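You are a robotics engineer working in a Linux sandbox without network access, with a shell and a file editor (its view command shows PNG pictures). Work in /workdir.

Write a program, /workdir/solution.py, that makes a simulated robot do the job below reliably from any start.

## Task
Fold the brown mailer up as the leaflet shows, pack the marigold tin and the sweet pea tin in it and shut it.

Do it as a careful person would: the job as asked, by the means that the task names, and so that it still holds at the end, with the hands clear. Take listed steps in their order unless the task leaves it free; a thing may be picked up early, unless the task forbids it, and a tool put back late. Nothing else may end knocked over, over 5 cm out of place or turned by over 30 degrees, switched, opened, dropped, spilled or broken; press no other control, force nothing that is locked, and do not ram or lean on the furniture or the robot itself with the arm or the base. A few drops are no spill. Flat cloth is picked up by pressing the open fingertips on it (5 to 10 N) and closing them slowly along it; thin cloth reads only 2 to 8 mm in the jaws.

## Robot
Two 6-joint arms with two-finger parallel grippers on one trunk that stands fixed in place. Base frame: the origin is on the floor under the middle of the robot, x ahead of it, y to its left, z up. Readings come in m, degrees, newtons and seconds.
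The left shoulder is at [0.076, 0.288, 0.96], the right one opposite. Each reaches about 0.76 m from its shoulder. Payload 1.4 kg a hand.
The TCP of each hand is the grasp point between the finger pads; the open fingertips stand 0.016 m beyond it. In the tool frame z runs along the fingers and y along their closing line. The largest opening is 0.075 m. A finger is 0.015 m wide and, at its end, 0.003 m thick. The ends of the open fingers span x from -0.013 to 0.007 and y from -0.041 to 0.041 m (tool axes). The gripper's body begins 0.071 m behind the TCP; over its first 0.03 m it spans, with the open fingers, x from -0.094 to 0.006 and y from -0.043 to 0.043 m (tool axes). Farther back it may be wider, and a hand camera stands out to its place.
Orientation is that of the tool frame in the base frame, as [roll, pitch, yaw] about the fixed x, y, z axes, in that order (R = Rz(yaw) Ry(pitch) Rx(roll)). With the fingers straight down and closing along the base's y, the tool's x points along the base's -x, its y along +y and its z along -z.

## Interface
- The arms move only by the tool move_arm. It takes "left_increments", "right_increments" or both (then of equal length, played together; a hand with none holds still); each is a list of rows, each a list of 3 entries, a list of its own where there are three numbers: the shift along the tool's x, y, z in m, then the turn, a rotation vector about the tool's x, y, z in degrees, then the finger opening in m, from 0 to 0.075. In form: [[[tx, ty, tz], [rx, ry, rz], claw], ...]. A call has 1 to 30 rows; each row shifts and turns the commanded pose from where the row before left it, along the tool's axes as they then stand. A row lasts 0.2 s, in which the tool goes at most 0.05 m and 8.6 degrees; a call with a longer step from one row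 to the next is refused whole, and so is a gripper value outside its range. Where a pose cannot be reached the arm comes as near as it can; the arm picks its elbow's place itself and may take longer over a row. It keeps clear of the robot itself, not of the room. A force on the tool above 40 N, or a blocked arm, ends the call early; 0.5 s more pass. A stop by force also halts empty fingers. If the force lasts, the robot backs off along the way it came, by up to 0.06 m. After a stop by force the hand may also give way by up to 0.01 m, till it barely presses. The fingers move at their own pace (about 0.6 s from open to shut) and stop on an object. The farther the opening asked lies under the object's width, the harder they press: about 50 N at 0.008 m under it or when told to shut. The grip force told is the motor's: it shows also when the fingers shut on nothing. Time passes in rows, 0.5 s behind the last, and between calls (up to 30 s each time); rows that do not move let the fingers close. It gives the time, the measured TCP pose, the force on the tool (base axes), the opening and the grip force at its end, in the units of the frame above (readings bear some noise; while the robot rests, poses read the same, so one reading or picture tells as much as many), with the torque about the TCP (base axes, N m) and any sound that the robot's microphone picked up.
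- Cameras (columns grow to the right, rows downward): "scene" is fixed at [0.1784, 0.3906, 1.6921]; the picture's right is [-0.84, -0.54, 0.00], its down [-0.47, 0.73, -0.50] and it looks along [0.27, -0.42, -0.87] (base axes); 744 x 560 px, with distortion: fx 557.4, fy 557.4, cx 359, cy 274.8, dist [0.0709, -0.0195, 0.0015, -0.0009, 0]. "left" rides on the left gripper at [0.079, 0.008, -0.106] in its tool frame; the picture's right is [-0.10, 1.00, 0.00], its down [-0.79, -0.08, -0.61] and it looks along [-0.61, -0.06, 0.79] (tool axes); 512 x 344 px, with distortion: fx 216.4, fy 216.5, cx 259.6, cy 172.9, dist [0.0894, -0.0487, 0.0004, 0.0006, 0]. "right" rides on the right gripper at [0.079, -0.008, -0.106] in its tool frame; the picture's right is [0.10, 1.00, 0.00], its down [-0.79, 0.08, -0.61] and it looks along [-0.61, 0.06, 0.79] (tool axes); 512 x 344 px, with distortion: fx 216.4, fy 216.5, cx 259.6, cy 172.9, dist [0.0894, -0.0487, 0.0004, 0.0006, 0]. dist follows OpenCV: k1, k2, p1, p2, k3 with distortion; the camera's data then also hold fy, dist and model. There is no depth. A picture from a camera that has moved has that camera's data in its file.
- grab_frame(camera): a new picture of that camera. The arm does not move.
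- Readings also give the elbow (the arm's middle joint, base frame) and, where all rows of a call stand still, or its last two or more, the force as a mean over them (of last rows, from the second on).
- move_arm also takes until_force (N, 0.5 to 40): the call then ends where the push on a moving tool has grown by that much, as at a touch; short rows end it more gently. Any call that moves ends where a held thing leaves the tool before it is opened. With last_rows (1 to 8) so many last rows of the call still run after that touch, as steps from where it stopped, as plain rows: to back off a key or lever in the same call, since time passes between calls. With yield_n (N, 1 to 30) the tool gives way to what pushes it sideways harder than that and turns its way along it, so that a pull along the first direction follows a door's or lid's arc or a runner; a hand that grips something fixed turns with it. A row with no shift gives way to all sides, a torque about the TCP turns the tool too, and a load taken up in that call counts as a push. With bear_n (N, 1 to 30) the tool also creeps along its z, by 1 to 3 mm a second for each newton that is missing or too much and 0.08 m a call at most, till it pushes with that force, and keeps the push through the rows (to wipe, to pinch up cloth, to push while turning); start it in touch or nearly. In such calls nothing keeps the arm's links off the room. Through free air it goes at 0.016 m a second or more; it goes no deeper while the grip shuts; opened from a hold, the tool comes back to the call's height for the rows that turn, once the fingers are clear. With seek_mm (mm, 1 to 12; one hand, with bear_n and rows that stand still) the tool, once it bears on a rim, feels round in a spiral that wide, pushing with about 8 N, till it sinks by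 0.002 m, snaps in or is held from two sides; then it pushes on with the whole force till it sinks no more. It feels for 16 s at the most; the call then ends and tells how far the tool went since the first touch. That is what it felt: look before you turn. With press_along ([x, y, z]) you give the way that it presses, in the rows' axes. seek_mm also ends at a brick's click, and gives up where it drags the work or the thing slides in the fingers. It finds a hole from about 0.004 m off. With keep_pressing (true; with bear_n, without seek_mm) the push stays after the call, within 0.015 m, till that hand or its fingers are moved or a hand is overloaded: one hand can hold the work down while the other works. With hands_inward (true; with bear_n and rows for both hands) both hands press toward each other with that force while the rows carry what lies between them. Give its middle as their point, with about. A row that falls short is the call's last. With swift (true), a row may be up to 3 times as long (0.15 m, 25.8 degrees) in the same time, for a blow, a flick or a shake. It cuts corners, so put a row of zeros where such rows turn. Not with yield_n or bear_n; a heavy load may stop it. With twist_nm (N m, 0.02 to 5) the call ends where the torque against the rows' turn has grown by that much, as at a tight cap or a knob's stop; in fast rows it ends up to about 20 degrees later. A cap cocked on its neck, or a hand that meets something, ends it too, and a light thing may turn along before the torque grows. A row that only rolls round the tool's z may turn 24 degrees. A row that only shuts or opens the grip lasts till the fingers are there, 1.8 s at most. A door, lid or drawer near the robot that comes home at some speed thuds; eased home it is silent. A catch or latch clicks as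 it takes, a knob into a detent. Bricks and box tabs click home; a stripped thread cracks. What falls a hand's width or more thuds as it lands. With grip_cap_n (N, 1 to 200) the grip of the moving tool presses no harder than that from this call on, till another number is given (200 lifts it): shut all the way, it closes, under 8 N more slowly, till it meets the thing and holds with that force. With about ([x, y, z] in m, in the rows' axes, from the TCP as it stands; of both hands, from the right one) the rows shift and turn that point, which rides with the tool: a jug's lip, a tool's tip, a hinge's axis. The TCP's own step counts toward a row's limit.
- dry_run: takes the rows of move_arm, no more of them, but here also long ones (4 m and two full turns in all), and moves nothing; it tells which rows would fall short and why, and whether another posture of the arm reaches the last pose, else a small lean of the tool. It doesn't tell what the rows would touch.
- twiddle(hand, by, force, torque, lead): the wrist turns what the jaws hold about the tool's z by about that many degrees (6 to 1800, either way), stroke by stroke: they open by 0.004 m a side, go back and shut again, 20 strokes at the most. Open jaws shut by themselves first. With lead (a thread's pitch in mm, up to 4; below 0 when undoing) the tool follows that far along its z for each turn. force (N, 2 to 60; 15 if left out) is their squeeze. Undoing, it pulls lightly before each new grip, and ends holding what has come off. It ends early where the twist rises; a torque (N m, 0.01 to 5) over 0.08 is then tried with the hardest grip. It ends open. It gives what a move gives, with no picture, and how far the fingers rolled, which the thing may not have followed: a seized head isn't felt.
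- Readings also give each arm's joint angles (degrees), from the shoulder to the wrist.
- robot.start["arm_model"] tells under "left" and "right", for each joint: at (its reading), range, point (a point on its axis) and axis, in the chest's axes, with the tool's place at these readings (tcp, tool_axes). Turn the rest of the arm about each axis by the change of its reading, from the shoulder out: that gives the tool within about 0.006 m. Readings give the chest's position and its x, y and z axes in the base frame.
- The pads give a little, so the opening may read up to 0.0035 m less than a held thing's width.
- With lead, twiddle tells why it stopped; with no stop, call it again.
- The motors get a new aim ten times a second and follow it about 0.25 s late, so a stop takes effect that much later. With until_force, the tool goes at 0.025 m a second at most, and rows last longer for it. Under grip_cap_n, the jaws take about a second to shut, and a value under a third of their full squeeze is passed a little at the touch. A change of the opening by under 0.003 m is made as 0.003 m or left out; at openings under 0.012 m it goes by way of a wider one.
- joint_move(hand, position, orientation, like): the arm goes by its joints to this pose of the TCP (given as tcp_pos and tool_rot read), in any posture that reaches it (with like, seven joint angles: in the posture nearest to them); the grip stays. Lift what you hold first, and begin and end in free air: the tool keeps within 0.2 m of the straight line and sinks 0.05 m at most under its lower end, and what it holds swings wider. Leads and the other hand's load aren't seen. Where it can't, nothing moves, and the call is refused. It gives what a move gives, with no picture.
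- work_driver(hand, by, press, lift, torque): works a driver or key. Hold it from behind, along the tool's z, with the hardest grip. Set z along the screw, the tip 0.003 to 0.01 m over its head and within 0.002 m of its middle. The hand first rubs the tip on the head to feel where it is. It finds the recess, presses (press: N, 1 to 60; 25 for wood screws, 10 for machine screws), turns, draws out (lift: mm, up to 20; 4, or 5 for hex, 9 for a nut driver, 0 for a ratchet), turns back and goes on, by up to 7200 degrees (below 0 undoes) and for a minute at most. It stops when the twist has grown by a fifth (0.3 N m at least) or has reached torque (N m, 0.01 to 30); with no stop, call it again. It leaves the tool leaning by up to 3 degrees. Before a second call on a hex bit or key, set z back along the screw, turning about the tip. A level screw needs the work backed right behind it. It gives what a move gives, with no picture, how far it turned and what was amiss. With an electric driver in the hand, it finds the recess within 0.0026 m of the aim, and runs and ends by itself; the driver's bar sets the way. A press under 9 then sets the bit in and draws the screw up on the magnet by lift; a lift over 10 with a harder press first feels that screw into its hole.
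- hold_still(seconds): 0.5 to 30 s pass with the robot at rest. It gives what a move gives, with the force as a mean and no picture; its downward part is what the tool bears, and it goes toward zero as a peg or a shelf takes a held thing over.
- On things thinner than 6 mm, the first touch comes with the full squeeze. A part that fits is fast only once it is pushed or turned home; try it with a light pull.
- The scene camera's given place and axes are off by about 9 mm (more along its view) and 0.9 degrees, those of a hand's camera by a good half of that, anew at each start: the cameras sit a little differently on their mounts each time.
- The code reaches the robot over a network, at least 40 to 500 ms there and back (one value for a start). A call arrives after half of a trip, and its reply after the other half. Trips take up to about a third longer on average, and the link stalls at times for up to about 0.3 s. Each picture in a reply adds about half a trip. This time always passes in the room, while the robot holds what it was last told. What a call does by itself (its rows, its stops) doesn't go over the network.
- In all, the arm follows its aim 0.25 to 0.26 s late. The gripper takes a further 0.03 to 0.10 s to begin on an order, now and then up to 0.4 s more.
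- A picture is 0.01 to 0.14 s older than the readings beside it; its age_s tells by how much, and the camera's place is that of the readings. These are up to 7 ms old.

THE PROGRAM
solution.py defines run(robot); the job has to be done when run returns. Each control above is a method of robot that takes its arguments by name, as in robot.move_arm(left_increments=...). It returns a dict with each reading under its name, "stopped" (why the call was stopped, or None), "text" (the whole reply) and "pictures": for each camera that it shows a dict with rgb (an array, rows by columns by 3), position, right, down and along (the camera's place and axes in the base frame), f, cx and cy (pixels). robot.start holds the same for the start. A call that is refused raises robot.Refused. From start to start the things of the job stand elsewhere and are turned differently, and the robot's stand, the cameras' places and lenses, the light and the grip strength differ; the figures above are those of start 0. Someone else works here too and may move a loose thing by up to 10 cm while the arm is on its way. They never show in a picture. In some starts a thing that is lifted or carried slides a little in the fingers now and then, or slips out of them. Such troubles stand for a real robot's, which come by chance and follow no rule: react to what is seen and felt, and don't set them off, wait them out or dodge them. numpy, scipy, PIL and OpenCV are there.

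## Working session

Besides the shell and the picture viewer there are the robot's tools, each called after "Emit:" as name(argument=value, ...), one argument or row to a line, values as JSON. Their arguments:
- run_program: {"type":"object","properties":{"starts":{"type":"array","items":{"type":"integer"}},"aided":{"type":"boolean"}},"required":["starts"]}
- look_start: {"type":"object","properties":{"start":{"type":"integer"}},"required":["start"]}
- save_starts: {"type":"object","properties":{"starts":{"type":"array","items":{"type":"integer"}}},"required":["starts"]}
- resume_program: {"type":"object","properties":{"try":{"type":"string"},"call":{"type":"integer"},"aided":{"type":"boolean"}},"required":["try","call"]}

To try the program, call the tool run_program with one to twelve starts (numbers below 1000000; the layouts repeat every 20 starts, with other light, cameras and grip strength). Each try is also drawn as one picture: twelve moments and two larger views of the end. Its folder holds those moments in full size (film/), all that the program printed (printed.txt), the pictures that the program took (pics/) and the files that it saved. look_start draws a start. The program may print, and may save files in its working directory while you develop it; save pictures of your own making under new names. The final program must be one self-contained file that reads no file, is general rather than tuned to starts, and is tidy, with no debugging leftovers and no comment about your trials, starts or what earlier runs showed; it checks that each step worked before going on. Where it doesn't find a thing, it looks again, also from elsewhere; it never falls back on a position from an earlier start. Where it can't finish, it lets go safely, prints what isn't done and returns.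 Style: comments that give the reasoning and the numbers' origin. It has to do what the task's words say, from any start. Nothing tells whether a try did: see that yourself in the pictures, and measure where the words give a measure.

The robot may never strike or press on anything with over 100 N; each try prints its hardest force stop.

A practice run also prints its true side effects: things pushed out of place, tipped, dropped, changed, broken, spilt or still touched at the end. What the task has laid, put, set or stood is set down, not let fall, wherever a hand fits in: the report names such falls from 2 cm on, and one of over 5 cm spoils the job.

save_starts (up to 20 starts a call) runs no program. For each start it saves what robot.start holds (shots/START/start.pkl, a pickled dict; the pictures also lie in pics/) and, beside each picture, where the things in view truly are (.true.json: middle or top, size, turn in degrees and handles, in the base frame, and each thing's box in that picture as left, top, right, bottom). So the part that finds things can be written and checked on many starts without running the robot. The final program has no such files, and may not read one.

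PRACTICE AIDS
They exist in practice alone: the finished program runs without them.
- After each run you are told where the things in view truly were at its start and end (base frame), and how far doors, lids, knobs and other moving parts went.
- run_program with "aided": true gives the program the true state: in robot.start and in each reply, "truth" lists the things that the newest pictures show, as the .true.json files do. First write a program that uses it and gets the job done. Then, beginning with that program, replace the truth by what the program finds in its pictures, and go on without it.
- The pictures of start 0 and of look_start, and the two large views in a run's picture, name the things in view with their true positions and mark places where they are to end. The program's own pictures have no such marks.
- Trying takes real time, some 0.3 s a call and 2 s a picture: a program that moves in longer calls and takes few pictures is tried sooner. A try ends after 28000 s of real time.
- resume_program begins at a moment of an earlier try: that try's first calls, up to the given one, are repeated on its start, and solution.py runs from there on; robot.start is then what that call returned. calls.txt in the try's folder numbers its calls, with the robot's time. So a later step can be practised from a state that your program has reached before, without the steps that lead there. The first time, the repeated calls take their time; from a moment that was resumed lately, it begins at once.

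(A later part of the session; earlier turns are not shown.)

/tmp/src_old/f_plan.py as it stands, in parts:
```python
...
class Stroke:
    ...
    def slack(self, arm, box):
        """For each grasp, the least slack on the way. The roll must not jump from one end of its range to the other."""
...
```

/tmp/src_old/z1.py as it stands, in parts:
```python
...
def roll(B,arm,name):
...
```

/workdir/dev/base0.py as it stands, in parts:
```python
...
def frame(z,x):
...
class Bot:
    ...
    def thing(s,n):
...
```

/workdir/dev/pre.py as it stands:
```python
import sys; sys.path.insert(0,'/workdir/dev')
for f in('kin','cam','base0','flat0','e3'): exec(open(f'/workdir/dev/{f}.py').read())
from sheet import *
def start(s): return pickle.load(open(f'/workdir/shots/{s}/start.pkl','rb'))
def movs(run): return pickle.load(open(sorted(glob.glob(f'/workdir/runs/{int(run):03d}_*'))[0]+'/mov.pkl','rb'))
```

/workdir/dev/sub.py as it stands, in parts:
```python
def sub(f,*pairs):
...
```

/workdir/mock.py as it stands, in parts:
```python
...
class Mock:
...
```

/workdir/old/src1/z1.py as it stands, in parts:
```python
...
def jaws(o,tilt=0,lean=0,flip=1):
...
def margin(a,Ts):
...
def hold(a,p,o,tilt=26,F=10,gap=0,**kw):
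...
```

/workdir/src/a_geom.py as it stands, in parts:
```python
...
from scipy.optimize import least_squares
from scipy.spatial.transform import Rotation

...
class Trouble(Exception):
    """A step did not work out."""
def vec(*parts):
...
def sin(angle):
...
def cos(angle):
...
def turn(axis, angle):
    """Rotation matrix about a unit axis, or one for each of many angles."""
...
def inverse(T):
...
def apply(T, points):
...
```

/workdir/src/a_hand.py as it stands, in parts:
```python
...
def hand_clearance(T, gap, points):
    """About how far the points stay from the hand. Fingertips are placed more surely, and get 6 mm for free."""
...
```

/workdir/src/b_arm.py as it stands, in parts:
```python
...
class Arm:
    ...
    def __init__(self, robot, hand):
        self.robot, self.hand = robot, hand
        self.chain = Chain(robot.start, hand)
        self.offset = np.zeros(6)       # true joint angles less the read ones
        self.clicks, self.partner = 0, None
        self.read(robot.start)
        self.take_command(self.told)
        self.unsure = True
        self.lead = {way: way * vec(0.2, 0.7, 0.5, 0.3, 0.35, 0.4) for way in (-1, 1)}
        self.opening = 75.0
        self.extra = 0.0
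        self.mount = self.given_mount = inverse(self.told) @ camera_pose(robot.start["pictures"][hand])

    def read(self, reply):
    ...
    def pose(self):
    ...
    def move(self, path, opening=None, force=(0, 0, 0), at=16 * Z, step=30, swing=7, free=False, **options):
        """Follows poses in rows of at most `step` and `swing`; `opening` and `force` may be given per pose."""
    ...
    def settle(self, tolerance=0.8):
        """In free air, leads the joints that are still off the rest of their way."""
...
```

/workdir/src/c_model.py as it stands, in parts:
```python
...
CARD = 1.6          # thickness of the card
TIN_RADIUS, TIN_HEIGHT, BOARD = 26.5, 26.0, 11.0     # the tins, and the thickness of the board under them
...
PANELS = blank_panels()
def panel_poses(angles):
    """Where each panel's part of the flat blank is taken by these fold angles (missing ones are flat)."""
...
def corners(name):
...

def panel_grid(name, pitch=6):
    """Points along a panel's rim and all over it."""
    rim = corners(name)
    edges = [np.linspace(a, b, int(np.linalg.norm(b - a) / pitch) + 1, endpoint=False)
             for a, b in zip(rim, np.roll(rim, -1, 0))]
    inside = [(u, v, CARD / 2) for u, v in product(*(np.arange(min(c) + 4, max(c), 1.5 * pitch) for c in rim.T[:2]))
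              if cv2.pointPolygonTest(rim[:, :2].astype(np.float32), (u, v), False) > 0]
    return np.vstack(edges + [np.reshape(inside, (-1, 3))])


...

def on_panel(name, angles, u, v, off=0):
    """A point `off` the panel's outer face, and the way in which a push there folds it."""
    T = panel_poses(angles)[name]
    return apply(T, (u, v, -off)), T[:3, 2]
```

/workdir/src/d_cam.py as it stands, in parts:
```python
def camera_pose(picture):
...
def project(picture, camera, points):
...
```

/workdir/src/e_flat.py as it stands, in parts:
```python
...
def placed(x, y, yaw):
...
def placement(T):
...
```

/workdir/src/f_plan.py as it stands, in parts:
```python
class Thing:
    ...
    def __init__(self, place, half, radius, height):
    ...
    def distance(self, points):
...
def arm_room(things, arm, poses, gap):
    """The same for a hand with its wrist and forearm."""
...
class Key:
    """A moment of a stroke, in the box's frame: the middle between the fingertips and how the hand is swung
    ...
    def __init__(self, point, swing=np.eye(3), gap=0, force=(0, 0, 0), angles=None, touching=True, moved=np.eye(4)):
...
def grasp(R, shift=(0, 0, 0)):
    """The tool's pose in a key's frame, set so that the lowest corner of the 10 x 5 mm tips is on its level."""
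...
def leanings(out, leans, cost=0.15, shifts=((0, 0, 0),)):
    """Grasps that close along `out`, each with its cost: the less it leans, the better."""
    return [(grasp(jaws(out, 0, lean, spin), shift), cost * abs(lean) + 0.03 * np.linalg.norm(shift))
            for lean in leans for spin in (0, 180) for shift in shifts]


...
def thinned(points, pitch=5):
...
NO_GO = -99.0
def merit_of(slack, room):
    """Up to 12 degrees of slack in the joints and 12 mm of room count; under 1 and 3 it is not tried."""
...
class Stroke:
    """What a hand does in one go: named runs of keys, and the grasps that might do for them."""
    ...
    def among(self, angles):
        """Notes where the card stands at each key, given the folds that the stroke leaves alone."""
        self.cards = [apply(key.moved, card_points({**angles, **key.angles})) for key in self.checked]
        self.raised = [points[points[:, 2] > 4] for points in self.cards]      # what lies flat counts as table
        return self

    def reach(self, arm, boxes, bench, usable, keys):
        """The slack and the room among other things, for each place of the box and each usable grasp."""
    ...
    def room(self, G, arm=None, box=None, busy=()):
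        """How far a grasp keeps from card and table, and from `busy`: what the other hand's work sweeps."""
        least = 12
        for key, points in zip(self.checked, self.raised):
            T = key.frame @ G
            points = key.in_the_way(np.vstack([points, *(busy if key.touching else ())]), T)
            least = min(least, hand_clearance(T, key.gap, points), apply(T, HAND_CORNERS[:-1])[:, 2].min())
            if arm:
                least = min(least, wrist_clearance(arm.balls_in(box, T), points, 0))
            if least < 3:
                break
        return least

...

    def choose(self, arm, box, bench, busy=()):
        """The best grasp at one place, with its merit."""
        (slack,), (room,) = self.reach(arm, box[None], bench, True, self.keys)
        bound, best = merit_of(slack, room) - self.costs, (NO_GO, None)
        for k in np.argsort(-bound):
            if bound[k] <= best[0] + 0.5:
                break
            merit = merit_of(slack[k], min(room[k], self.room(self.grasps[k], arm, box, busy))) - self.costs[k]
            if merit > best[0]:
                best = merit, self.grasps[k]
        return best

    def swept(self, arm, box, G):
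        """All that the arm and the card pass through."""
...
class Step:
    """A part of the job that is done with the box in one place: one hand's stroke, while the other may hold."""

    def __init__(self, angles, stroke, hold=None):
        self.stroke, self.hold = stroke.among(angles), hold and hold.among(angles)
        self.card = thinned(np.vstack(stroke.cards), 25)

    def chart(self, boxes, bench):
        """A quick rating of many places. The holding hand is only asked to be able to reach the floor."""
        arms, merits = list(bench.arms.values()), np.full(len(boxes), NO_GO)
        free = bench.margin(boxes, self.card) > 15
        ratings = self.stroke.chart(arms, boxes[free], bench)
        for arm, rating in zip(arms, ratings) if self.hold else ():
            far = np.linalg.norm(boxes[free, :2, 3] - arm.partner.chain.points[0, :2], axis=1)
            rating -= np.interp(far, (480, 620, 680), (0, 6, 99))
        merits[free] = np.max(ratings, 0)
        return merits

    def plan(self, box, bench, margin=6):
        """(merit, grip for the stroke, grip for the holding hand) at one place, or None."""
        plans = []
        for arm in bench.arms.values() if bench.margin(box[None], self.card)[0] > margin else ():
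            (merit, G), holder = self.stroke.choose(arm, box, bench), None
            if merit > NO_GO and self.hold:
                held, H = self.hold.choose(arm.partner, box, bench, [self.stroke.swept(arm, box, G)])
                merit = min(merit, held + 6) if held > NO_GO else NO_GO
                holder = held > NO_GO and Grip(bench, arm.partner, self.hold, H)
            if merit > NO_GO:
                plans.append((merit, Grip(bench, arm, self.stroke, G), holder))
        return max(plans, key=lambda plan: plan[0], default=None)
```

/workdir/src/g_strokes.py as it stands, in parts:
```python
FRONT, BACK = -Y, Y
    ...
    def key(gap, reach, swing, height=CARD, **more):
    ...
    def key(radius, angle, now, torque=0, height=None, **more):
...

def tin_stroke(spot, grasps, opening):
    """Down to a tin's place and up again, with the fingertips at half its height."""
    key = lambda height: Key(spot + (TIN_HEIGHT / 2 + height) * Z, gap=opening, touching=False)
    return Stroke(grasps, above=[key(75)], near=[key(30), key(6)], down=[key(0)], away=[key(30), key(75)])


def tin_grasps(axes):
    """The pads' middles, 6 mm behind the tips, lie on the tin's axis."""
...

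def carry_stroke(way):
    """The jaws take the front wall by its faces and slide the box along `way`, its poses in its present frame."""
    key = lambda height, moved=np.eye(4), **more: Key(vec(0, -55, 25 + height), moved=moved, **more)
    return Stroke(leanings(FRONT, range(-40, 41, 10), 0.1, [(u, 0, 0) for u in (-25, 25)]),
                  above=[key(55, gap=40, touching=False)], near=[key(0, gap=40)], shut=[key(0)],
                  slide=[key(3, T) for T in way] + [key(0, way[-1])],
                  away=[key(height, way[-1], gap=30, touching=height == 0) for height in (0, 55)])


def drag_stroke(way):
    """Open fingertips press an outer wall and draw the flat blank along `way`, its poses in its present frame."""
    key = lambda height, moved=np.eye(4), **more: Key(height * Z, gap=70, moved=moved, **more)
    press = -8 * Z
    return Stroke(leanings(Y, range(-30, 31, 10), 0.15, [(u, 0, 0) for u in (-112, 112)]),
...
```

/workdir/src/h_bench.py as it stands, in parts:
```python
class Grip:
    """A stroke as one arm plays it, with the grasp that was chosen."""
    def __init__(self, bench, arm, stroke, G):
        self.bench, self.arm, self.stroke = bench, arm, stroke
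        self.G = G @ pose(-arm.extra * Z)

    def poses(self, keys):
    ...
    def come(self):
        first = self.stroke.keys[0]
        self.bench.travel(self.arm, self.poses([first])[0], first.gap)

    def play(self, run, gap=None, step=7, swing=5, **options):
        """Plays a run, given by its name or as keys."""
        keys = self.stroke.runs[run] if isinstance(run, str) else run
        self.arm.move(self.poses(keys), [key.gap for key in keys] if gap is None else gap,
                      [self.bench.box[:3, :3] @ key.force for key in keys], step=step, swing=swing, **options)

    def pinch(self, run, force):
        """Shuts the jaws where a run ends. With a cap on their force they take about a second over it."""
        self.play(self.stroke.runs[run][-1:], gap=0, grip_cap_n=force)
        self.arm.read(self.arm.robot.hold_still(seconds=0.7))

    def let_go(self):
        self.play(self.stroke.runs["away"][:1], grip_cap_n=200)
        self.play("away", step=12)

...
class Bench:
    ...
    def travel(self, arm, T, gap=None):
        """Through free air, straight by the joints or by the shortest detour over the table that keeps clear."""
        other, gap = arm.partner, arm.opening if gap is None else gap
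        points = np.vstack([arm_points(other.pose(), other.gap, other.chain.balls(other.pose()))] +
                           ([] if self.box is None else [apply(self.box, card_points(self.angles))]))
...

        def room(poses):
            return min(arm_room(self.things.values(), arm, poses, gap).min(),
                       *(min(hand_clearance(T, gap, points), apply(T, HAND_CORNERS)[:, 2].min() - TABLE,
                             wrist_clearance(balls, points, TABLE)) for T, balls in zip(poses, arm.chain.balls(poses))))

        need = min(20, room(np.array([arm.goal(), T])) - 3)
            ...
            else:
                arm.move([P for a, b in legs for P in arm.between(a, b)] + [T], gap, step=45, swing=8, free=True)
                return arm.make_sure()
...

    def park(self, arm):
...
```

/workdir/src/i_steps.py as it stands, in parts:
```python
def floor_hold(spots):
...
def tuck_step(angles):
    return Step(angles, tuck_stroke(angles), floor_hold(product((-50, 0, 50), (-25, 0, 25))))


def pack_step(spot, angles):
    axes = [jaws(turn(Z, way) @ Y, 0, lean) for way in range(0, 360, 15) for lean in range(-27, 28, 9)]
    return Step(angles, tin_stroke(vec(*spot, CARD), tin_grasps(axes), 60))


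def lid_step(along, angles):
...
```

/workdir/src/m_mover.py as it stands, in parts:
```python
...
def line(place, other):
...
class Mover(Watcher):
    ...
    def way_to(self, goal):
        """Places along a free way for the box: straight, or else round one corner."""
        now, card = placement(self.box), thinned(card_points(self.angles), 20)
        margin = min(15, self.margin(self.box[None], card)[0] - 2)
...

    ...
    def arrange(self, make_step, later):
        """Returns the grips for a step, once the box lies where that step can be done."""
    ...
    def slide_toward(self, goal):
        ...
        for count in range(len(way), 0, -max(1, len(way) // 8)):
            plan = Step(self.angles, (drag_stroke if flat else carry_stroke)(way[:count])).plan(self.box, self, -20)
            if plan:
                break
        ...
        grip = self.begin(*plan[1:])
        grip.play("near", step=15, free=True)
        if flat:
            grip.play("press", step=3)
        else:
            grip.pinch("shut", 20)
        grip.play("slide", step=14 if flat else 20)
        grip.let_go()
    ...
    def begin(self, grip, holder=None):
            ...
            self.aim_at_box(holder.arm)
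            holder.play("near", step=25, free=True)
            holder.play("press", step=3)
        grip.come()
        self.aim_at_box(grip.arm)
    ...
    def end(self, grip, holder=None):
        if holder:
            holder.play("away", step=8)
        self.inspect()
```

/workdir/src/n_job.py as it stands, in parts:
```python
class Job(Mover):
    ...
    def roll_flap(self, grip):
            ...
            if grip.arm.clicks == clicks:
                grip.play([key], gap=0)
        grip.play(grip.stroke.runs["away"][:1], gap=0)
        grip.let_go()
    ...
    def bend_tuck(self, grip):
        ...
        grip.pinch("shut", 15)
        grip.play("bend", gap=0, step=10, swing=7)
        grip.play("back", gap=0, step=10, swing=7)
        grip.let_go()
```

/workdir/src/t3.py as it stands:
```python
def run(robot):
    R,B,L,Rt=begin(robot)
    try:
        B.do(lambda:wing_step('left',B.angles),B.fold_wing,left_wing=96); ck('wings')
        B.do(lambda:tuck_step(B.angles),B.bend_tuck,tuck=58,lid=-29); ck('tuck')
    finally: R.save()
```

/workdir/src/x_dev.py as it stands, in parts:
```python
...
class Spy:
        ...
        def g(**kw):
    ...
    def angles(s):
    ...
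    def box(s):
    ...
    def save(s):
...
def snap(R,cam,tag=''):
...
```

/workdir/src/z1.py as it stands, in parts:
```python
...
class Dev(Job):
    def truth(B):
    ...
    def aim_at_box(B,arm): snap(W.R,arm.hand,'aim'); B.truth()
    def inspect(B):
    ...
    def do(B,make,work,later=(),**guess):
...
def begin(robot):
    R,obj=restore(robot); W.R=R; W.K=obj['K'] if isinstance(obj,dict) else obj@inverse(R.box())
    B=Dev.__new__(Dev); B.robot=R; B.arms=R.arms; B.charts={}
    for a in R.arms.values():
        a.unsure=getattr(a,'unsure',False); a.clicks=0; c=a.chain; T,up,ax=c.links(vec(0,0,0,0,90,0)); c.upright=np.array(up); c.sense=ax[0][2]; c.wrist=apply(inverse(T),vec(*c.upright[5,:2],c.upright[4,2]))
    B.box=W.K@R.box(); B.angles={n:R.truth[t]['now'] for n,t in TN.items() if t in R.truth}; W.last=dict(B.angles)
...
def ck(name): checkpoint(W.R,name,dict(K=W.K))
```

```bash
cd /workdir/src; cat > /tmp/e.py <<'E'
exec(open('/workdir/dev/sub.py').read())
s=open('c_model.py').read()
i=s.index('def panel_grid'); j=s.index('def on_panel')
s=s[:i]+'''def along_rim(name, pitch):
    rim = corners(name)
    return np.vstack([np.linspace(a, b, int(np.linalg.norm(b - a) / pitch) + 1, endpoint=False)
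                      for a, b in zip(rim, np.roll(rim, -1, 0))])


def all_over(name):
    rim = corners(name)[:, :2].astype(np.float32)
    inside = [(u, v, CARD / 2) for u, v in product(*(np.arange(min(c) + 4, max(c), 9) for c in rim.T))
              if cv2.pointPolygonTest(rim, (float(u), float(v)), False) > 0]
    return np.vstack([along_rim(name, 6), np.reshape(inside, (-1, 3))])


RIMS = {name: along_rim(name, 18) for name in PANELS}
GRIDS = {name: all_over(name) for name in PANELS}


def card_points(angles, points=GRIDS):
    return np.vstack([apply(T, points[name]) for name, T in panel_poses(angles).items()])


'''+s[j:]
open('c_model.py','w').write(s)
sub('f_plan.py',('''        self.cards = [apply(key.moved, card_points({**angles, **key.angles})) for key in self.checked]
        self.raised = [points[points[:, 2] > 4] for points in self.cards]      # what lies flat counts as table
''','''        cards, rims = ([apply(key.moved, card_points({**angles, **key.angles}, points)) for key in self.checked]
                       for points in (GRIDS, RIMS))
        self.raised = [points[points[:, 2] > 4] for points in cards]      # what lies flat counts as table
        self.rim = thinned(np.vstack(rims), 8)
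'''),('''        self.card = thinned(np.vstack(stroke.cards), 25)
''',''),('self.card)','self.stroke.rim)'))
sub('m_mover.py',('thinned(card_points(self.angles), 20)','thinned(card_points(self.angles, RIMS), 8)'))
E
python3 /tmp/e.py; cd ..; python3 - <<'E'
s=open('mock.py').read()
i=s.index("try:\n    with"); open('mockpre.txt','w').write(s[:i]+"globals().update(g); R,B,L,Rt=begin(Mock()); exec(open('/workdir/src/zwhy.txt').read()); import time\n")
E
./mk.sh y_ck.py z1.py t3.py; cat > /tmp/q.py <<'E'
exec(open('/workdir/mockpre.txt').read())
B.angles['left wing']=96; st=tuck_step(B.angles); print(placement(B.box),B.margin(B.box[None],st.stroke.rim))
for a in (L,Rt):
    m,G=st.stroke.choose(a,B.box,B); print(a.hand,m,None if G is None else (np.round(-G[:3,2],2),np.round(G[:3,0],1),apply(G,16*Z)))
    if G is not None:
        t=time.time(); m,H=st.hold.choose(a.partner,B.box,B,[st.stroke.swept(a,B.box,G)]); print(m,time.time()-t, st.hold.choose(a.partner,B.box,B)[0])
way=[inverse(B.box)@placed(*p) for p in line(placement(B.box),vec(360,125,-90))]
st=Step(B.angles,carry_stroke(way)).stroke
for k in range(0,len(st.grasps),3): print(np.round(-st.grasps[k][:3,2],1),np.round(st.grasps[k][:3,0],1),st.room(st.grasps[k]),why(st,st.grasps[k],B.angles)[:3])
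E
python3 /tmp/q.py
```

```text
Traceback (most recent call last):
  File "/tmp/q.py", line 1, in <module>
    exec(open('/workdir/mockpre.txt').read())
    ~~~~^^^^^^^^^^^^^^^^^^^^^^^^^^^^^^^^^^^^^
  File "<string>", line 32, in <module>
  File "<string>", line 9, in __init__
TypeError: 'function' object is not subscriptable
```

```bash
cd /workdir; sed -i 's/globals().update(g); R,B,L,Rt=begin(Mock());/M_=Mock(); globals().update(g); R,B,L,Rt=begin(M_);/' mockpre.txt; python3 /tmp/q.py
```

```text
[348.3 125.2 -76.6] [40.]
left 10.5 (array([-0.5, -0. ,  0.9]), array([-0.9,  0. , -0.5]), array([0. , 0. , 2.5]))
-99.0 7.294296979904175 6.882982964100126
right 8.88293055291529 (array([ 0.9, -0. ,  0.5]), array([ 0.5,  0. , -0.9]), array([0. , 0. , 4.3]))
-99.0 11.245106220245361 6.882982964100126
[-0.6 -0.   0.8] [0.8 0.  0.6] -14.444444444444446 [(17, 'left wing'), (17, 'left wing'), (-14, 'left outer')]
[-0.6 -0.   0.8] [-0.8 -0.  -0.6] -4.16053775579762 [(26, 'front'), (26, 'front'), (16, 'left outer')]
[-0.5 -0.   0.9] [-0.9 -0.  -0.5] -4.081998936312254 [(17, 'left wing'), (17, 'left wing'), (17, 'left wing')]
[-0.3 -0.   0.9] [0.9 0.  0.3] -4.16053775579762 [(17, 'left wing'), (17, 'left wing'), (8, 'left inner')]
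[-0.2 -0.   1. ] [1.  0.  0.2] -4.1185005767967375 [(17, 'left wing'), (17, 'left wing'), (15, 'left inner')]
[-0.2 -0.   1. ] [-1.  -0.  -0.2] -4.081998936312253 [(25, 'right wing'), (25, 'right wing'), (17, 'right wing')]
[-0. -0.  1.] [-1. -0.  0.] -4.160537755797619 [(21, 'right wing'), (21, 'right wing'), (17, 'right wing')]
[ 0.2 -0.   1. ] [ 1.   0.  -0.2] -4.081998936312253 [(29, 'front'), (29, 'front'), (17, 'left wing')]
[ 0.3 -0.   0.9] [ 0.9  0.  -0.3] -4.081998936312253 [(28, 'front'), (28, 'front'), (17, 'left wing')]
[ 0.3 -0.   0.9] [-0.9 -0.   0.3] -3.220079540474151 [(17, 'right wing'), (17, 'right wing'), (-3, 'right inner')]
[ 0.5 -0.   0.9] [-0.9 -0.   0.5] -14.095796633685463 [(17, 'right wing'), (17, 'right wing'), (-14, 'right inner')]
[ 0.6 -0.   0.8] [ 0.8  0.  -0.6] -4.16053775579762 [(17, 'right wing'), (17, 'right wing'), (17, 'right wing')]
```

```bash
cd /workdir/src; cat > /tmp/e.py <<'E'
exec(open('/workdir/dev/sub.py').read())
sub('f_plan.py',
('''        least = 12
        for key, points in zip(self.checked, self.raised):
            T = key.frame @ G
''','''        least = 12
        if any(hand_clearance(self.keys[-1].frame @ G, 0, points[::15]) < 3 for points in busy):      # a quick first test
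            return 0
        for key, points in zip(self.checked, self.raised):
            T = key.frame @ G
'''),
('''    def choose(self, arm, box, bench, busy=()):
        """The best grasp at one place, with its merit."""
        (slack,), (room,) = self.reach(arm, box[None], bench, True, self.keys)
        bound, best = merit_of(slack, room) - self.costs, (NO_GO, None)
        for k in np.argsort(-bound):
            if bound[k] <= best[0] + 0.5:
                break
            merit = merit_of(slack[k], min(room[k], self.room(self.grasps[k], arm, box, busy))) - self.costs[k]
            if merit > best[0]:
                best = merit, self.grasps[k]
        return best
''','''    def choose(self, arm, box, bench, busy=(), shy=0):
        """The best grasp at one place, with its merit. `shy` is a cost per mm for keeping toward the other arm."""
        (slack,), (room,) = self.reach(arm, box[None], bench, True, self.keys)
        toward = arm.chain.sense * (box @ self.keys[-1].frame @ self.grasps @ vec(0, 0, -120, 1))[:, 1]
        shyness = shy * (toward - toward.min())
        bound, best, chosen = merit_of(slack, room) - self.costs - shyness, NO_GO, (NO_GO, None)
        for k in np.argsort(-bound):
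            if bound[k] <= best + 0.5:
                break
            merit = merit_of(slack[k], min(room[k], self.room(self.grasps[k], arm, box, busy))) - self.costs[k]
            if merit - shyness[k] > best:
                best, chosen = merit - shyness[k], (merit, self.grasps[k])
        return chosen
'''),
('''            (merit, G), holder = self.stroke.choose(arm, box, bench), None
            if merit > NO_GO and self.hold:
                held, H = self.hold.choose(arm.partner, box, bench, [self.stroke.swept(arm, box, G)])
                merit = min(merit, held + 6) if held > NO_GO else NO_GO
                holder = held > NO_GO and Grip(bench, arm.partner, self.hold, H)
            if merit > NO_GO:
                plans.append((merit, Grip(bench, arm, self.stroke, G), holder))
''','''            tried = None
            for shy in (0, 0.04, 0.2):
                merit, G = self.stroke.choose(arm, box, bench, shy=shy)
                if G is None or np.array_equal(G, tried):
                    continue
                grip, tried = Grip(bench, arm, self.stroke, G), G
                if not self.hold:
                    plans.append((merit, grip, None))
                    break
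                held, H = self.hold.choose(arm.partner, box, bench, [self.stroke.swept(arm, box, G)])
                if H is not None:
                    plans.append((min(merit, held + 6), grip, Grip(bench, arm.partner, self.hold, H)))
                if held > 0:
                    break
'''),
('self.keys[-1].frame @ G, 0, points[::15]','self.keys[2].frame @ G, 0, points[::15]'))
sub('h_bench.py',('''        self.G = G @ pose(-arm.extra * Z)
''','''        self.G, self.pinching = G @ pose(-arm.extra * Z), False
'''),
('''        self.arm.move(self.poses(keys), [key.gap for key in keys] if gap is None else gap,
''','''        gap = 0 if self.pinching else [key.gap for key in keys] if gap is None else gap
        self.arm.move(self.poses(keys), gap,
'''),
('''        self.play(self.stroke.runs[run][-1:], gap=0, grip_cap_n=force)''','''        self.pinching = True
        self.play(self.stroke.runs[run][-1:], grip_cap_n=force)'''),
('''    def let_go(self):
''','''    def let_go(self):
        self.pinching = False
'''))
sub('n_job.py',('grip.play([key], gap=0)','grip.play([key])'),('[:1], gap=0)','[:1])'),('"bend", gap=0,','"bend",'),('"back", gap=0,','"back",'))
sub('g_strokes.py',('''    key = lambda height, moved=np.eye(4), **more: Key(vec(0, -55, 25 + height), moved=moved, **more)''','''    key = lambda height, moved=np.eye(4), gap=CARD, **more: Key(vec(0, -54, 25 + height), gap=gap, moved=moved, **more)'''))
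E
python3 /tmp/e.py; cd ..; ./mk.sh y_ck.py z1.py t3.py; cat > /tmp/q.py <<'E'
exec(open('/workdir/mockpre.txt').read())
B.angles['left wing']=96; st=tuck_step(B.angles); print(L.chain.sense)
for p in((348,125,-77),(350,80,-90),(330,50,-90),(400,50,-90),(350,50,0)):
    t=time.time(); pl=st.plan(placed(*p),B); print(p,'%.1f'%(time.time()-t),pl and (pl[0],[(g.arm.hand,np.round(-g.G[:3,2],2),np.round(g.G[:3,0],1),apply(g.G,16*Z)) for g in pl[1:]]))
E
python3 /tmp/q.py
```

```text
-1.0
(348, 125, -77) 3.2 None
(350, 80, -90) 5.4 None
(330, 50, -90) 5.2 None
(400, 50, -90) 7.5 (np.float64(3.634810592321986), [('left', array([-0.8, -0. ,  0.6]), array([-0.6,  0. , -0.8]), array([-41.7,   0. ,   5.3])), ('right', array([ 0.5, -0.3,  0.8]), array([ 0.9,  0.3, -0.4]), array([ 0.1, -0.1,  3.1]))])
(350, 50, 0) 3.0 (np.float64(8.875115059661162), [('left', array([-0.9, -0. ,  0.5]), array([-0.5,  0. , -0.9]), array([-1.9,  0. ,  5.4])), ('right', array([-0. , -0.5,  0.8]), array([-0. , -0.8, -0.5]), array([-0. , -0.2,  3. ]))])
```

```bash
cd /workdir/src; cat > /tmp/e.py <<'E'
exec(open('/workdir/dev/sub.py').read())
s=open('g_strokes.py').read()
i=s.index('def carry_stroke'); j=s.index('def drag_stroke')
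s=s[:i]+'''def carry_stroke(way, sides=False):
    """The jaws take the front wall, or a finished side wall, by its faces, and slide the box along `way`,
    its poses in its present frame. With a way that goes nowhere they just hold it."""
    key = lambda height, moved=np.eye(4), gap=CARD, **more: Key((27 + height) * Z, gap=gap, moved=moved, **more)
    grasps = leanings(FRONT, range(-50, 51, 10), 0.1, [(u, -54, 0) for u in (-45, -25, 25, 45)])
    grasps += leanings(X, range(-50, 51, 10), 0.1, [(u, v, 0) for u in (-83, 83) for v in (-25, 0)]) * sides
    return Stroke(grasps, above=[key(55, gap=40, touching=False)], near=[key(0, gap=40)], shut=[key(0)],
                  slide=[key(3, T) for T in way[:-1]] + [key(0, way[-1])],
                  away=[key(height, way[-1], gap=30, touching=height == 0) for height in (0, 55)])


'''+s[j:]
s=s.replace("cost * abs(lean) + 0.03 * np.linalg.norm(shift))\n            for lean","cost * abs(lean) + 0.03 * np.linalg.norm(shift))\n            for lean")
open('g_strokes.py','w').write(s)
sub('f_plan.py',('''    return [(grasp(jaws(out, 0, lean, spin), shift), cost * abs(lean) + 0.03 * np.linalg.norm(shift))
''','''    least = min(map(np.linalg.norm, shifts))
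    return [(grasp(jaws(out, 0, lean, spin), shift), cost * abs(lean) + 0.03 * (np.linalg.norm(shift) - least))
'''))
sub('i_steps.py',('floor_hold(product((-50, 0, 50), (-25, 0, 25)))','carry_stroke([np.eye(4)], sides=True)'))
sub('h_bench.py',('''    def let_go(self):''','''    def take_hold(self):
        self.play("near", step=20, free=True)
        if "shut" in self.stroke.runs:
            self.pinch("shut", 20)
        else:
            self.play("press", step=3)

    def let_go(self):'''),('grip_cap_n=200)\n        self.play("away", step=12)','grip_cap_n=200)\n        self.play("away", step=10)'))
sub('m_mover.py',('''        grip.play("near", step=15, free=True)
        if flat:
            grip.play("press", step=3)
        else:
            grip.pinch("shut", 20)
''','''        grip.take_hold()
'''),('''            holder.play("near", step=25, free=True)
            holder.play("press", step=3)
''','''            holder.take_hold()
'''),('holder.play("away", step=8)','holder.let_go()'),
('''            plan = Step(self.angles, (drag_stroke if flat else carry_stroke)(way[:count])).plan(self.box, self, -20)
''','''            stroke = drag_stroke(way[:count]) if flat else carry_stroke(way[:count], self.latched == 2)
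            plan = Step(self.angles, stroke).plan(self.box, self, -20)
'''))
sub('z1.py',('B.charts={}','B.charts={}; B.latched=2'))
E
python3 /tmp/e.py; cd ..; ./mk.sh y_ck.py z1.py t3.py; python3 /tmp/q.py;  time python3 mock.py | tail -3
```

```text
-1.0
(348, 125, -77) 0.2 (np.float64(10.5), [('left', array([-0.5, -0. ,  0.9]), array([-0.9,  0. , -0.5]), array([-1.1,  0. ,  4.4])), ('right', array([ 0.8, -0. ,  0.6]), array([ 0.6,  0. , -0.8]), array([ 25.2, -54. ,   4. ]))])
(350, 80, -90) 0.3 (np.float64(10.0), [('left', array([-0.6, -0. ,  0.8]), array([-0.8,  0. , -0.6]), array([-1.4,  0. ,  4.9])), ('right', array([ 0.8, -0. ,  0.6]), array([ 0.6,  0. , -0.8]), array([ 25.2, -54. ,   4. ]))])
(330, 50, -90) 0.3 (np.float64(10.5), [('left', array([-0.5, -0. ,  0.9]), array([-0.9,  0. , -0.5]), array([-1.1,  0. ,  4.4])), ('right', array([ 0.8, -0. ,  0.6]), array([ 0.6,  0. , -0.8]), array([ 25.2, -54. ,   4. ]))])
(400, 50, -90) 0.3 (np.float64(10.0), [('left', array([-0.6, -0. ,  0.8]), array([-0.8,  0. , -0.6]), array([-1.4,  0. ,  4.9])), ('right', array([ 0.8, -0. ,  0.6]), array([ 0.6,  0. , -0.8]), array([ 25.2, -54. ,   4. ]))])
(350, 50, 0) 0.2 (np.float64(10.0), [('left', array([-0.6, -0. ,  0.8]), array([-0.8,  0. , -0.6]), array([-1.4,  0. ,  4.9])), ('right', array([ 0.2, -0. ,  1. ]), array([-1. , -0. ,  0.2]), array([ 25.1, -54. ,   1.2]))])
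mock ok ['right up [0.39, -0.39, 0.84] x [0.9, 0.1, -0.4] at [ 0. -0.  3.]', 'left up [-0.91, -0.0, 0.42] x [0.4, 0.0, 0.9] at [-2.  0.  5.]', 'box [348.3 125.2 -76.6] ', 'CK wings 429', 'right up [0.77, -0.0, 0.64] x [0.6, 0.0, -0.8] at [ 25. -54.   4.]', 'left up [-0.5, -0.0, 0.87] x [-0.9, 0.0, -0.5] at [-1.  0.  4.]', 'box [348.3 125.2 -76.6] ', 'CK tuck 450']
real	0m7.615s
user	0m8.381s
sys	0m0.255s
```

Emit:
resume_program(
  try="063_start17",
  call=407,
  aided=true,
)

```text
start 17: the program ran to its end; ended at 1007 s after 44 calls; force stops 0; side effects: none; picture: runs/064_start17/film.png
truly, at the start (base frame, m): brown mailer middle [0.356, 0.076, 0.741], turned -77.0 degrees; marigold tin middle [0.4, -0.254, 0.764], turned -82.0 degrees; brown mailer inside top [0.36, 0.076, 0.742], turned -77.0 degrees; sweet pea tin middle [0.49, -0.235, 0.764], turned -74.0 degrees; brown mailer front wall middle [0.279, 0.058, 0.741], turned to 0.0 degrees (shut 90.0, open 0.0); brown mailer left front ear middle [0.256, 0.162, 0.741], turned to -0.0 degrees (shut 90.0, open 0.0); brown mailer left outer wall middle [0.331, 0.185, 0.741], turned to -0.0 degrees (shut 90.0, open 0.0); brown mailer left wall top middle [0.324, 0.212, 0.741], turned to 0.0 degrees (shut 90.0, open 0.0); brown mailer back wall middle [0.434, 0.094, 0.741], turned to -0.0 degrees (shut 90.0, open 0.0); brown mailer left back ear middle [0.408, 0.197, 0.741], turned to 0.0 degrees (shut 90.0, open 0.0); brown mailer right front ear middle [0.304, -0.046, 0.741], turned to -0.0 degrees (shut 90.0, open 0.0); brown mailer right outer wall middle [0.381, -0.034, 0.741], turned to -0.0 degrees (shut 90.0, open 0.0); brown mailer left inner wall middle [0.318,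 0.239, 0.741], turned to 0.0 degrees (shut 90.0, open 0.0); seed tin board middle [0.445, -0.244, 0.745], turned -78.0 degrees; brown mailer right wall top middle [0.388, -0.061, 0.741], turned to 0.0 degrees (shut 90.0, open 0.0); brown mailer right back ear middle [0.456, -0.011, 0.741], turned to 0.0 degrees (shut 90.0, open 0.0)
truly, at the end (base frame, m): brown mailer middle [0.344, 0.134, 0.741], turned -74.0 degrees; marigold tin middle [0.4, -0.254, 0.764], turned -82.0 degrees; brown mailer inside top [0.348, 0.135, 0.742], turned -74.0 degrees; sweet pea tin middle [0.49, -0.235, 0.764], turned -74.0 degrees; brown mailer left lid wing middle [0.38, 0.222, 0.85], turned to 98.8 degrees (shut 90.0, open 0.0); seed tin board middle [0.445, -0.244, 0.745], turned -78.0 degrees; brown mailer left wall top middle [0.321, 0.215, 0.793], turned to 88.4 degrees (shut 90.0, open 0.0); brown mailer left outer wall middle [0.32, 0.217, 0.767], turned to 89.5 degrees (shut 90.0, open 0.0); brown mailer tuck flap middle [0.428, 0.159, 0.909], turned to 49.2 degrees (shut 90.0, open 0.0); brown mailer lid middle [0.417, 0.155, 0.841], turned to -23.4 degrees (shut 90.0, open 0.0); brown mailer back wall middle [0.396, 0.149, 0.767], turned to 89.1 degrees (shut 90.0, open 0.0)
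truly, parts that move: brown mailer front wall turns from 90 (shut) to 0 (open) degrees: 0 at the start, 0 to 89.9 on the way, 89.8 at the end; brown mailer left front ear turns from 90 (shut) to 0 (open) degrees: -0 at the start, -0 to 89.5 on the way, 89.5 at the end; brown mailer left outer wall turns from 90 (shut) to 0 (open) degrees: -0 at the start, -0 to 89.5 on the way, 89.5 at the end; brown mailer left wall top turns from 90 (shut) to 0 (open) degrees: 0 at the start, 0 to 88.6 on the way, 88.4 at the end; brown mailer back wall turns from 90 (shut) to 0 (open) degrees: -0 at the start, -0 to 91.5 on the way, 89.1 at the end; brown mailer left back ear turns from 90 (shut) to 0 (open) degrees: 0 at the start, 0 to 89.5 on the way, 89.5 at the end; brown mailer right front ear turns from 90 (shut) to 0 (open) degrees: -0 at the start, -0 to 89.5 on the way, 89.5 at the end; brown mailer right outer wall turns from 90 (shut) to 0 (open) degrees: -0 at the start, -0 to 89.5 on the way, 89.5 at the end
right up [0.39, -0.39, 0.84] x [0.9, 0.1, -0.4] at [ 0. -0.  3.]
412 press lag [1. 7. 4.] g0.0/41 F [-1. -1. 12.]   
left up [-0.91, -0.0, 0.42] x [0.4, 0.0, 0.9] at [-2.  0.  5.]
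417 sweep lag [-2. -4. -1.] g42.5/0 F [-3.  2. -3.] l=-5 lw=124  
418 shut lag [ 1. -5. -1.] g5.3/1 F [-3.  1. -2.] l=-1 lw=172 [3. 1. 1.] 
419 . lag [ 0. -3. -1.] g4.3/53 F [-3. -1.  0.]  [3. 1. 1.] 
421 . lag [-2.  1. -1.] g69.6/0 F [ 2. -0.  2.] lw=99 [3. 1. 1.] 
423 . lag [-3.  2.  6.] g0.0/41 F [-0. -0. -1.]  [3. 0. 1.] 
box [349.2 123.2 -76. ] 
CK wings 430
left up [-0.5, -0.0, 0.87] x [-0.9, -0.0, -0.5] at [-46. -54.   4.]
434 . lag [-0.  4.  2.] g30.7/0 F [-0.  1.  1.]   
right up [0.87, -0.0, 0.5] x [0.5, 0.0, -0.9] at [0. 0. 4.]
439 . lag [-2.  3.  2.] g38.2/0 F [ 1. -0. -1.]   
441 bend lag [ 2. -2. -9.] g1.7/15 F [1. 0. 3.] b=85 l=-49 t=97  
442 back lag [ 1. -2. -0.] g1.7/14 F [1. 1. 0.] b=89 l=-26 t=57  
443 . lag [ 1. -1.  1.] g39.6/0 F [ 0.  3. -2.] l=-23 t=49  
445 . lag [-1.  2. -0.] g29.8/0 F [ 0.  2. -1.]   
box [348.1 121.2 -76. ] 
CK tuck 451
```

```bash
cd /workdir/src; cat > /tmp/e.py <<'E'
exec(open('/workdir/dev/sub.py').read())
sub('f_plan.py',('''    def __init__(self, angles, stroke, hold=None):
        self.stroke, self.hold = stroke.among(angles), hold and hold.among(angles)
''','''    def __init__(self, angles, stroke, hold=None, hands=("left", "right")):
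        self.stroke, self.hold, self.hands = stroke.among(angles), hold and hold.among(angles), hands
'''),('arms, merits = list(bench.arms.values()),','arms, merits = [bench.arms[hand] for hand in self.hands],'),
('''        for arm in bench.arms.values() if bench.margin(box[None], self.stroke.rim)[0] > margin else ():
''','''        if bench.margin(box[None], self.stroke.rim)[0] <= margin:
            return None
        for arm in map(bench.arms.get, self.hands):
'''))
sub('i_steps.py',('def pack_step(spot, angles):','def pack_step(spot, hand, angles):'),('tin_grasps(axes), 60))','tin_grasps(axes), 60, 66), hands=[hand])'))
sub('g_strokes.py',('def tin_stroke(spot, grasps, opening):','def tin_stroke(spot, grasps, opening, lift):'),('above=[key(75)], near=[key(30), key(6)], down=[key(0)], away=[key(30), key(75)])','above=[key(lift)], near=[key(30), key(8)], down=[key(0)], away=[key(0), key(30), key(lift)])'))
sub('b_arm.py',('''        self.extra = 0.0
''','''        self.extra = 0.0
        self.load = np.zeros((0, 3))    # points of a carried thing, in the tool's frame
'''))
sub('h_bench.py',('''        def room(poses):
            return min(arm_room(self.things.values(), arm, poses, gap).min(),
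''','''        def room(poses):
            load = np.vstack([apply(T, arm.load) for T in poses])
            return min(arm_room(self.things.values(), arm, poses, gap).min(), cdist(load, points).min(initial=99),
                       *(thing.distance(load).min(initial=99) for thing in self.things.values()),
'''))
sub('a_geom.py',('from scipy.spatial.transform','from scipy.spatial.distance import cdist\nfrom scipy.spatial.transform'))
sub('z1.py',('a.clicks=0;','a.clicks=0; a.load=np.zeros((0,3));'))
s=open('n_job.py').read().rstrip()+'''

    def pack(self, name, spot, later):
        """Takes a tin with the same lean of the hand that setting it down needs, so that it stays level."""
        place = self.things[name].place[:3, 3]
        arm = min(self.arms.values(), key=lambda arm: np.linalg.norm(arm.chain.points[0] - place))
        put = self.arrange(lambda: pack_step(spot, arm.hand, self.angles), later)[0]
        grasps = [(pose(0 * Z, turn(Z, way)) @ put.chosen, 0) for way in range(0, 360, 10)]
        picking = lambda grasps: tin_stroke(apply(inverse(self.box), self.things[name].place[:3, 3] + BOARD * Z), grasps, 75, 50)
        stroke, around = picking(grasps).among(self.angles), self.things
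        self.things = {key: thing for key, thing in around.items() if key not in (name, "board")}
        G, self.things = stroke.choose(arm, self.box, self)[1], around
        if G is None:
            raise Trouble(f"the {name} is out of reach")
        self.park(arm.partner)
        Grip(self, arm, stroke, G).come()
        pick = Grip(self, arm, picking([(G, 0)]), G)
        pick.play("near", step=15, free=True)
        arm.settle()
        pick.play("down")
        pick.pinch("down", 25)
        tin = self.things.pop(name)
        arm.load = apply(inverse(arm.pose()) @ tin.place, [(TIN_RADIUS * cos(a), TIN_RADIUS * sin(a), BOARD) for a in range(0, 360, 20)])
        pick.play("away", step=12)
        put.pinching = True
        put.come()
        self.aim_at_box(arm)
        put.play("above")
        arm.settle()
        put.play("near", step=10)
        put.play("down", step=3)
        arm.load = np.zeros((0, 3))
        put.let_go()
        self.inspect()

    def shut_lid(self, grip):
        grip.play("near", step=15, free=True)
        grip.arm.settle()
        for key in grip.stroke.runs["draw"][1::2]:
            grip.play([key])
            snap(self.robot, "scene")
        grip.play("round")
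        grip.play("press", step=4)
        grip.play("away", step=12)


'''
open('n_job.py','w').write(s)
sub('h_bench.py',('self.G, self.pinching = G @ pose(-arm.extra * Z), False','self.chosen, self.G, self.pinching = G, G @ pose(-arm.extra * Z), False'),('self.poses([first])[0], first.gap)','self.poses([first])[0], 0 if self.pinching else first.gap)'),
('''        other, gap = arm.partner, arm.opening if gap is None else gap
''','''        other, opening = arm.partner, arm.opening if gap is None else gap
        gap = arm.gap if len(arm.load) else opening
'''),('+ [T], gap, step=45','+ [T], opening, step=45'))
E
python3 /tmp/e.py; cat > t3.py <<'E'
def run(robot):
    R,B,L,Rt=begin(robot)
    try:
        for n,u in(('marigold tin',-36),('sweet pea tin',36)):
            B.pack(n,(u,-3),[]); print(n,apply(inverse(R.box()),np.array(R.truth[n]['centre'])*1e3),R.truth[n]['tilt'])
        ck('packed')
        B.do(lambda:lid_step(0,B.angles),B.shut_lid); ck('shut')
    finally: R.save()
E
cd ..; python3 ck.py 64 tuck; ./mk.sh y_ck.py z1.py t3.py; time python3 mock.py | tail -3
```

```text
/workdir/runs/064_start17 451
mock ok ['right up [0.12, -0.44, 0.89] x [0.2, -0.9, -0.5] at [-1.  3.  3.]', 'right up [0.12, -0.44, 0.89] x [0.2, -0.9, -0.5] at [-1.  3.  3.]', 'box [348.1 121.2 -76. ] ', 'marigold tin [388.2 -54.9  24. ] 0', 'right up [-0.23, -0.39, 0.89] x [-0.4, -0.8, -0.5] at [1. 2. 3.]', 'right up [-0.23, -0.39, 0.89] x [-0.4, -0.8, -0.5] at [1. 2. 3.]', 'box [348.1 121.2 -76. ] ', 'sweet pea tin [395.1  36.8  24. ] 0', 'CK packed 486', 'right up [0.5, -0.0, 0.87] x [0.9, 0.0, -0.5] at [-25. -54.   3.]', 'box [ 325.   90. -165.] ', 'right up [0.0, 0.82, 0.57] x [1.0, -0.0, -0.0] at [0. 0. 2.]', 'left up [0.17, -0.0, 0.98] x [1.0, 0.0, -0.2] at [0. 0. 3.]', 'box [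 325.   90. -165.] ', 'CK shut 532']
real	0m7.319s
user	0m8.492s
sys	0m0.313s
```

Emit:
resume_program(
  try="064_start17",
  call=451,
  aided=true,
)

```text
start 17: the program ran to its end; ended at 1177 s after 96 calls; force stops 0; side effects: none; picture: runs/065_start17/film.png
truly, at the start (base frame, m): brown mailer middle [0.356, 0.076, 0.741], turned -77.0 degrees; marigold tin middle [0.4, -0.254, 0.764], turned -82.0 degrees; brown mailer inside top [0.36, 0.076, 0.742], turned -77.0 degrees; sweet pea tin middle [0.49, -0.235, 0.764], turned -74.0 degrees; brown mailer front wall middle [0.279, 0.058, 0.741], turned to 0.0 degrees (shut 90.0, open 0.0); brown mailer left front ear middle [0.256, 0.162, 0.741], turned to -0.0 degrees (shut 90.0, open 0.0); brown mailer left outer wall middle [0.331, 0.185, 0.741], turned to -0.0 degrees (shut 90.0, open 0.0); brown mailer left wall top middle [0.324, 0.212, 0.741], turned to 0.0 degrees (shut 90.0, open 0.0); brown mailer back wall middle [0.434, 0.094, 0.741], turned to -0.0 degrees (shut 90.0, open 0.0); brown mailer left back ear middle [0.408, 0.197, 0.741], turned to 0.0 degrees (shut 90.0, open 0.0); brown mailer right front ear middle [0.304, -0.046, 0.741], turned to -0.0 degrees (shut 90.0, open 0.0); brown mailer right outer wall middle [0.381, -0.034, 0.741], turned to -0.0 degrees (shut 90.0, open 0.0); brown mailer left inner wall middle [0.318, 0.239, 0.741], turned to 0.0 degrees (shut 90.0, open 0.0); seed tin board middle [0.445, -0.244, 0.745], turned -78.0 degrees; brown mailer right wall top middle [0.388, -0.061, 0.741], turned to 0.0 degrees (shut 90.0, open 0.0); brown mailer right back ear middle [0.456, -0.011, 0.741], turned to 0.0 degrees (shut 90.0, open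 0.0)
truly, at the end (base frame, m): brown mailer middle [0.327, 0.087, 0.741], turned -165.0 degrees; marigold tin middle [0.36, 0.098, 0.755], turned -174.0 degrees; seed tin board middle [0.445, -0.244, 0.745], turned -78.0 degrees; brown mailer tuck flap middle [0.317, 0.124, 0.867], turned to 60.2 degrees (shut 90.0, open 0.0); brown mailer front wall middle [0.313, 0.139, 0.767], turned to 89.4 degrees (shut 90.0, open 0.0)
truly, parts that move: brown mailer front wall turns from 90 (shut) to 0 (open) degrees: 0 at the start, 0 to 89.9 on the way, 89.4 at the end; brown mailer left front ear turns from 90 (shut) to 0 (open) degrees: -0 at the start, -0 to 89.5 on the way, 89.5 at the end; brown mailer left outer wall turns from 90 (shut) to 0 (open) degrees: -0 at the start, -0 to 89.5 on the way, 89.5 at the end; brown mailer left wall top turns from 90 (shut) to 0 (open) degrees: 0 at the start, 0 to 88.5 on the way, 88.3 at the end; brown mailer back wall turns from 90 (shut) to 0 (open) degrees: -0 at the start, -0 to 91 on the way, 90.1 at the end; brown mailer left back ear turns from 90 (shut) to 0 (open) degrees: 0 at the start, 0 to 89.5 on the way, 89.5 at the end; brown mailer right front ear turns from 90 (shut) to 0 (open) degrees: -0 at the start, -0 to 89.5 on the way, 89.5 at the end; brown mailer right outer wall turns from 90 (shut) to 0 (open) degrees: -0 at the start, -0 to 89.5 on the way, 89.5 at the end
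right up [0.12, -0.44, 0.89] x [0.2, -0.9, -0.5] at [-1.  3.  3.]
454 down lag [-0. -1.  0.] g74.6/0 F [-0. -1.  2.]   
455 . lag [ 0. -1.  1.] g52.1/20 F [1. 0. 1.]   
right up [0.12, -0.44, 0.89] x [0.2, -0.9, -0.5] at [-1.  3.  3.]
460 above lag [-1.  4.  5.] g52.1/20 F [ 6. -6. -1.]   
466 down lag [-1. -0. -2.] g52.1/21 F [ 1. -2.  1.]   
467 . lag [-1.  1. -0.] g60.0/0 F [ 4. -2.  0.]   
box [348.1 121.2 -76. ] 
marigold tin [-34.4  -3.5  15. ] 0
right up [-0.23, -0.39, 0.89] x [-0.4, -0.8, -0.5] at [1. 2. 3.]
479 down lag [-0.  1.  0.] g74.9/0 F [ 0. -3.  3.]   
480 . lag [-0.  1.  1.] g52.1/27 F [ 1. -2.  1.]   
right up [-0.23, -0.39, 0.89] x [-0.4, -0.8, -0.5] at [1. 2. 3.]
485 above lag [1. 4. 1.] g52.1/26 F [ 3. -3.  1.]   
491 down lag [ 1.  2. -2.] g52.1/26 F [-0. -0.  1.]   
492 . lag [ 1.  2. -1.] g60.0/0 F [-1.  0.  1.]   
box [348.1 121.2 -76. ] 
sweet pea tin [39. -2. 15.] 0
CK packed 497
right up [0.5, -0.0, 0.87] x [0.9, 0.0, -0.5] at [-25. -54.   3.]
501 . lag [1. 1. 1.] g22.6/0 F [ 1. -2.  2.]   
503 slide lag [-0.  6.  0.] g1.7/22 F [ 3. -2.  1.]  [ 27. -32. -88.] 
504 . lag [-0.  5.  0.] g29.8/0 F [ 3. -2.  1.]  [ 27. -32. -88.] 
box [ 323.8   87.1 -164.2] 
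right up [0.0, 0.82, 0.57] x [1.0, -0.0, -0.0] at [0. 0. 2.]
514 press lag [-2. -1. -0.] g0.0/41 F [3. 1. 3.]   
left up [0.17, -0.0, 0.98] x [1.0, 0.0, -0.2] at [0. 0. 3.]
522 . lag [0. 2. 1.] g0.0/41 F [0. 1. 0.] l=-15 t=54  
524 . lag [1. 1. 1.] g0.0/40 F [-3.  6.  3.] b=91 l=-8 t=57  
526 . lag [1. 1. 3.] g0.0/40 F [-3.  3.  2.] l=16 t=49  
528 . lag [ 0. -8. -6.] g0.0/41 F [-3.  2.  2.] l=30  
530 . lag [ 1. -6. -4.] g0.0/41 F [0. 0. 4.] l=45 [-1.  4.  1.] 
532 . lag [ 0. -5. -3.] g0.0/41 F [ 3. -2.  5.] l=59 [-1.  4.  1.] 
534 . lag [-0. -4. -1.] g0.0/41 F [ 0. -1.  3.] l=73 [-0.  5.  1.] 
536 . lag [ 0. -4. -1.] g0.0/41 F [ 1. -1.  4.] l=86 [-0.  5.  1.] 
538 round lag [0. 6. 4.] g0.0/40 F [ 2. -4.  1.] l=49 t=110 [-0.  5.  1.] 
539 press lag [-8. 14. 12.] g0.0/41 F [-0.  0.  2.] l=68 t=102 [5. 5. 4.] 
541 . lag [-5.  3.  0.] g0.0/41 F [ 0. -1. -1.] l=38 t=87 [1. 5. 2.] 
box [ 329.3   74.9 -167.3] t=60
CK shut 547
```

```bash
cd /workdir; cat dev/sheet.py; cat > /tmp/q.py <<'E'
exec(open('/workdir/src/pre.py').read())
P=load(65); ims=[]
for p in P[-11:]:
    print(p['n'],p['cam'],{k:v.get('now') for k,v in p['truth'].items() if k in p['fresh'] and k in('lid','tuck flap','left lid wing','right lid wing','back wall')})
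    if p['cam']=='scene':
        c=project(p['pic'],camera_pose(p['pic']),vec(324,87,830)).astype(int); ims.append(cv2.resize(p['pic']['rgb'][c[1]-90:c[1]+90,c[0]-110:c[0]+110],None,fx=2,fy=2,interpolation=cv2.INTER_CUBIC))
cv2.imwrite('/tmp/a.png',np.vstack([np.hstack(ims[k:k+3]) for k in(0,3,6)])[...,::-1])
E
python3 /tmp/q.py
```

```text
import sys,pickle,cv2,numpy as np,glob
def sheet(ims,cols=3,w=512,out='/tmp/a.png'):
    h=int(w*max(i.shape[0]/i.shape[1] for i in ims)); rows=(len(ims)+cols-1)//cols
    S=np.zeros((rows*h,cols*w,3),np.uint8)
    for k,i in enumerate(ims):
        hh=min(h,int(w*i.shape[0]/i.shape[1])); 
        S[(k//cols)*h:(k//cols)*h+hh,(k%cols)*w:(k%cols+1)*w]=cv2.resize(i,(w,hh),interpolation=cv2.INTER_AREA if w<i.shape[1] else cv2.INTER_CUBIC)
    cv2.imwrite(out,S[:,:,::-1])
def load(run):
    d=sorted(glob.glob(f'/workdir/runs/{int(run):03d}_*'))[0] if str(run).isdigit() else run
    return pickle.load(open(d+'/log.pkl','rb'))
if __name__=='__main__':
    L=load(sys.argv[1]); sel=sys.argv[2]; cols=int(sys.argv[3]); w=int(sys.argv[4])
    idx=[i for i,l in enumerate(L) if eval(sel,dict(i=i,cam=l['cam'],tag=l['tag'],n=len(L)))]
    ims=[]
    for i in idx:
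        im=L[i]['pic']['rgb'].copy()
        if len(sys.argv)>5:
            x0,y0,x1,y1=map(int,sys.argv[5].split(',')); im=im[y0:y1,x0:x1].copy()
        cv2.putText(im,f"{i} {L[i]['tag']}",(3,14),0,.45,(255,255,0),1); ims.append(im)
    sheet(ims,cols,w)
523 scene {'back wall': 89.8, 'left lid wing': 98.8, 'lid': -15.2, 'right lid wing': 96.3, 'tuck flap': 54.4}
525 scene {'back wall': 90.8, 'left lid wing': 98.8, 'lid': -7.5, 'right lid wing': 96.3, 'tuck flap': 56.2}
527 scene {'back wall': 91.0, 'left lid wing': 98.8, 'lid': 16.2, 'right lid wing': 96.3, 'tuck flap': 49.4}
529 scene {'back wall': 91.0, 'left lid wing': 98.8, 'lid': 30.1, 'right lid wing': 96.3, 'tuck flap': 49.4}
531 scene {'back wall': 91.0, 'left lid wing': 98.8, 'lid': 45.2, 'right lid wing': 96.3, 'tuck flap': 49.4}
533 scene {'back wall': 90.9, 'left lid wing': 98.8, 'lid': 59.1, 'right lid wing': 96.3, 'tuck flap': 49.4}
535 scene {'back wall': 90.8, 'left lid wing': 98.8, 'lid': 72.6, 'right lid wing': 96.3, 'tuck flap': 49.4}
537 scene {'back wall': 90.8, 'left lid wing': 98.7, 'lid': 85.6, 'right lid wing': 96.3, 'tuck flap': 49.3}
545 left {'tuck flap': 60.2}
546 right {'tuck flap': 60.2}
547 scene {'tuck flap': 60.2}
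```

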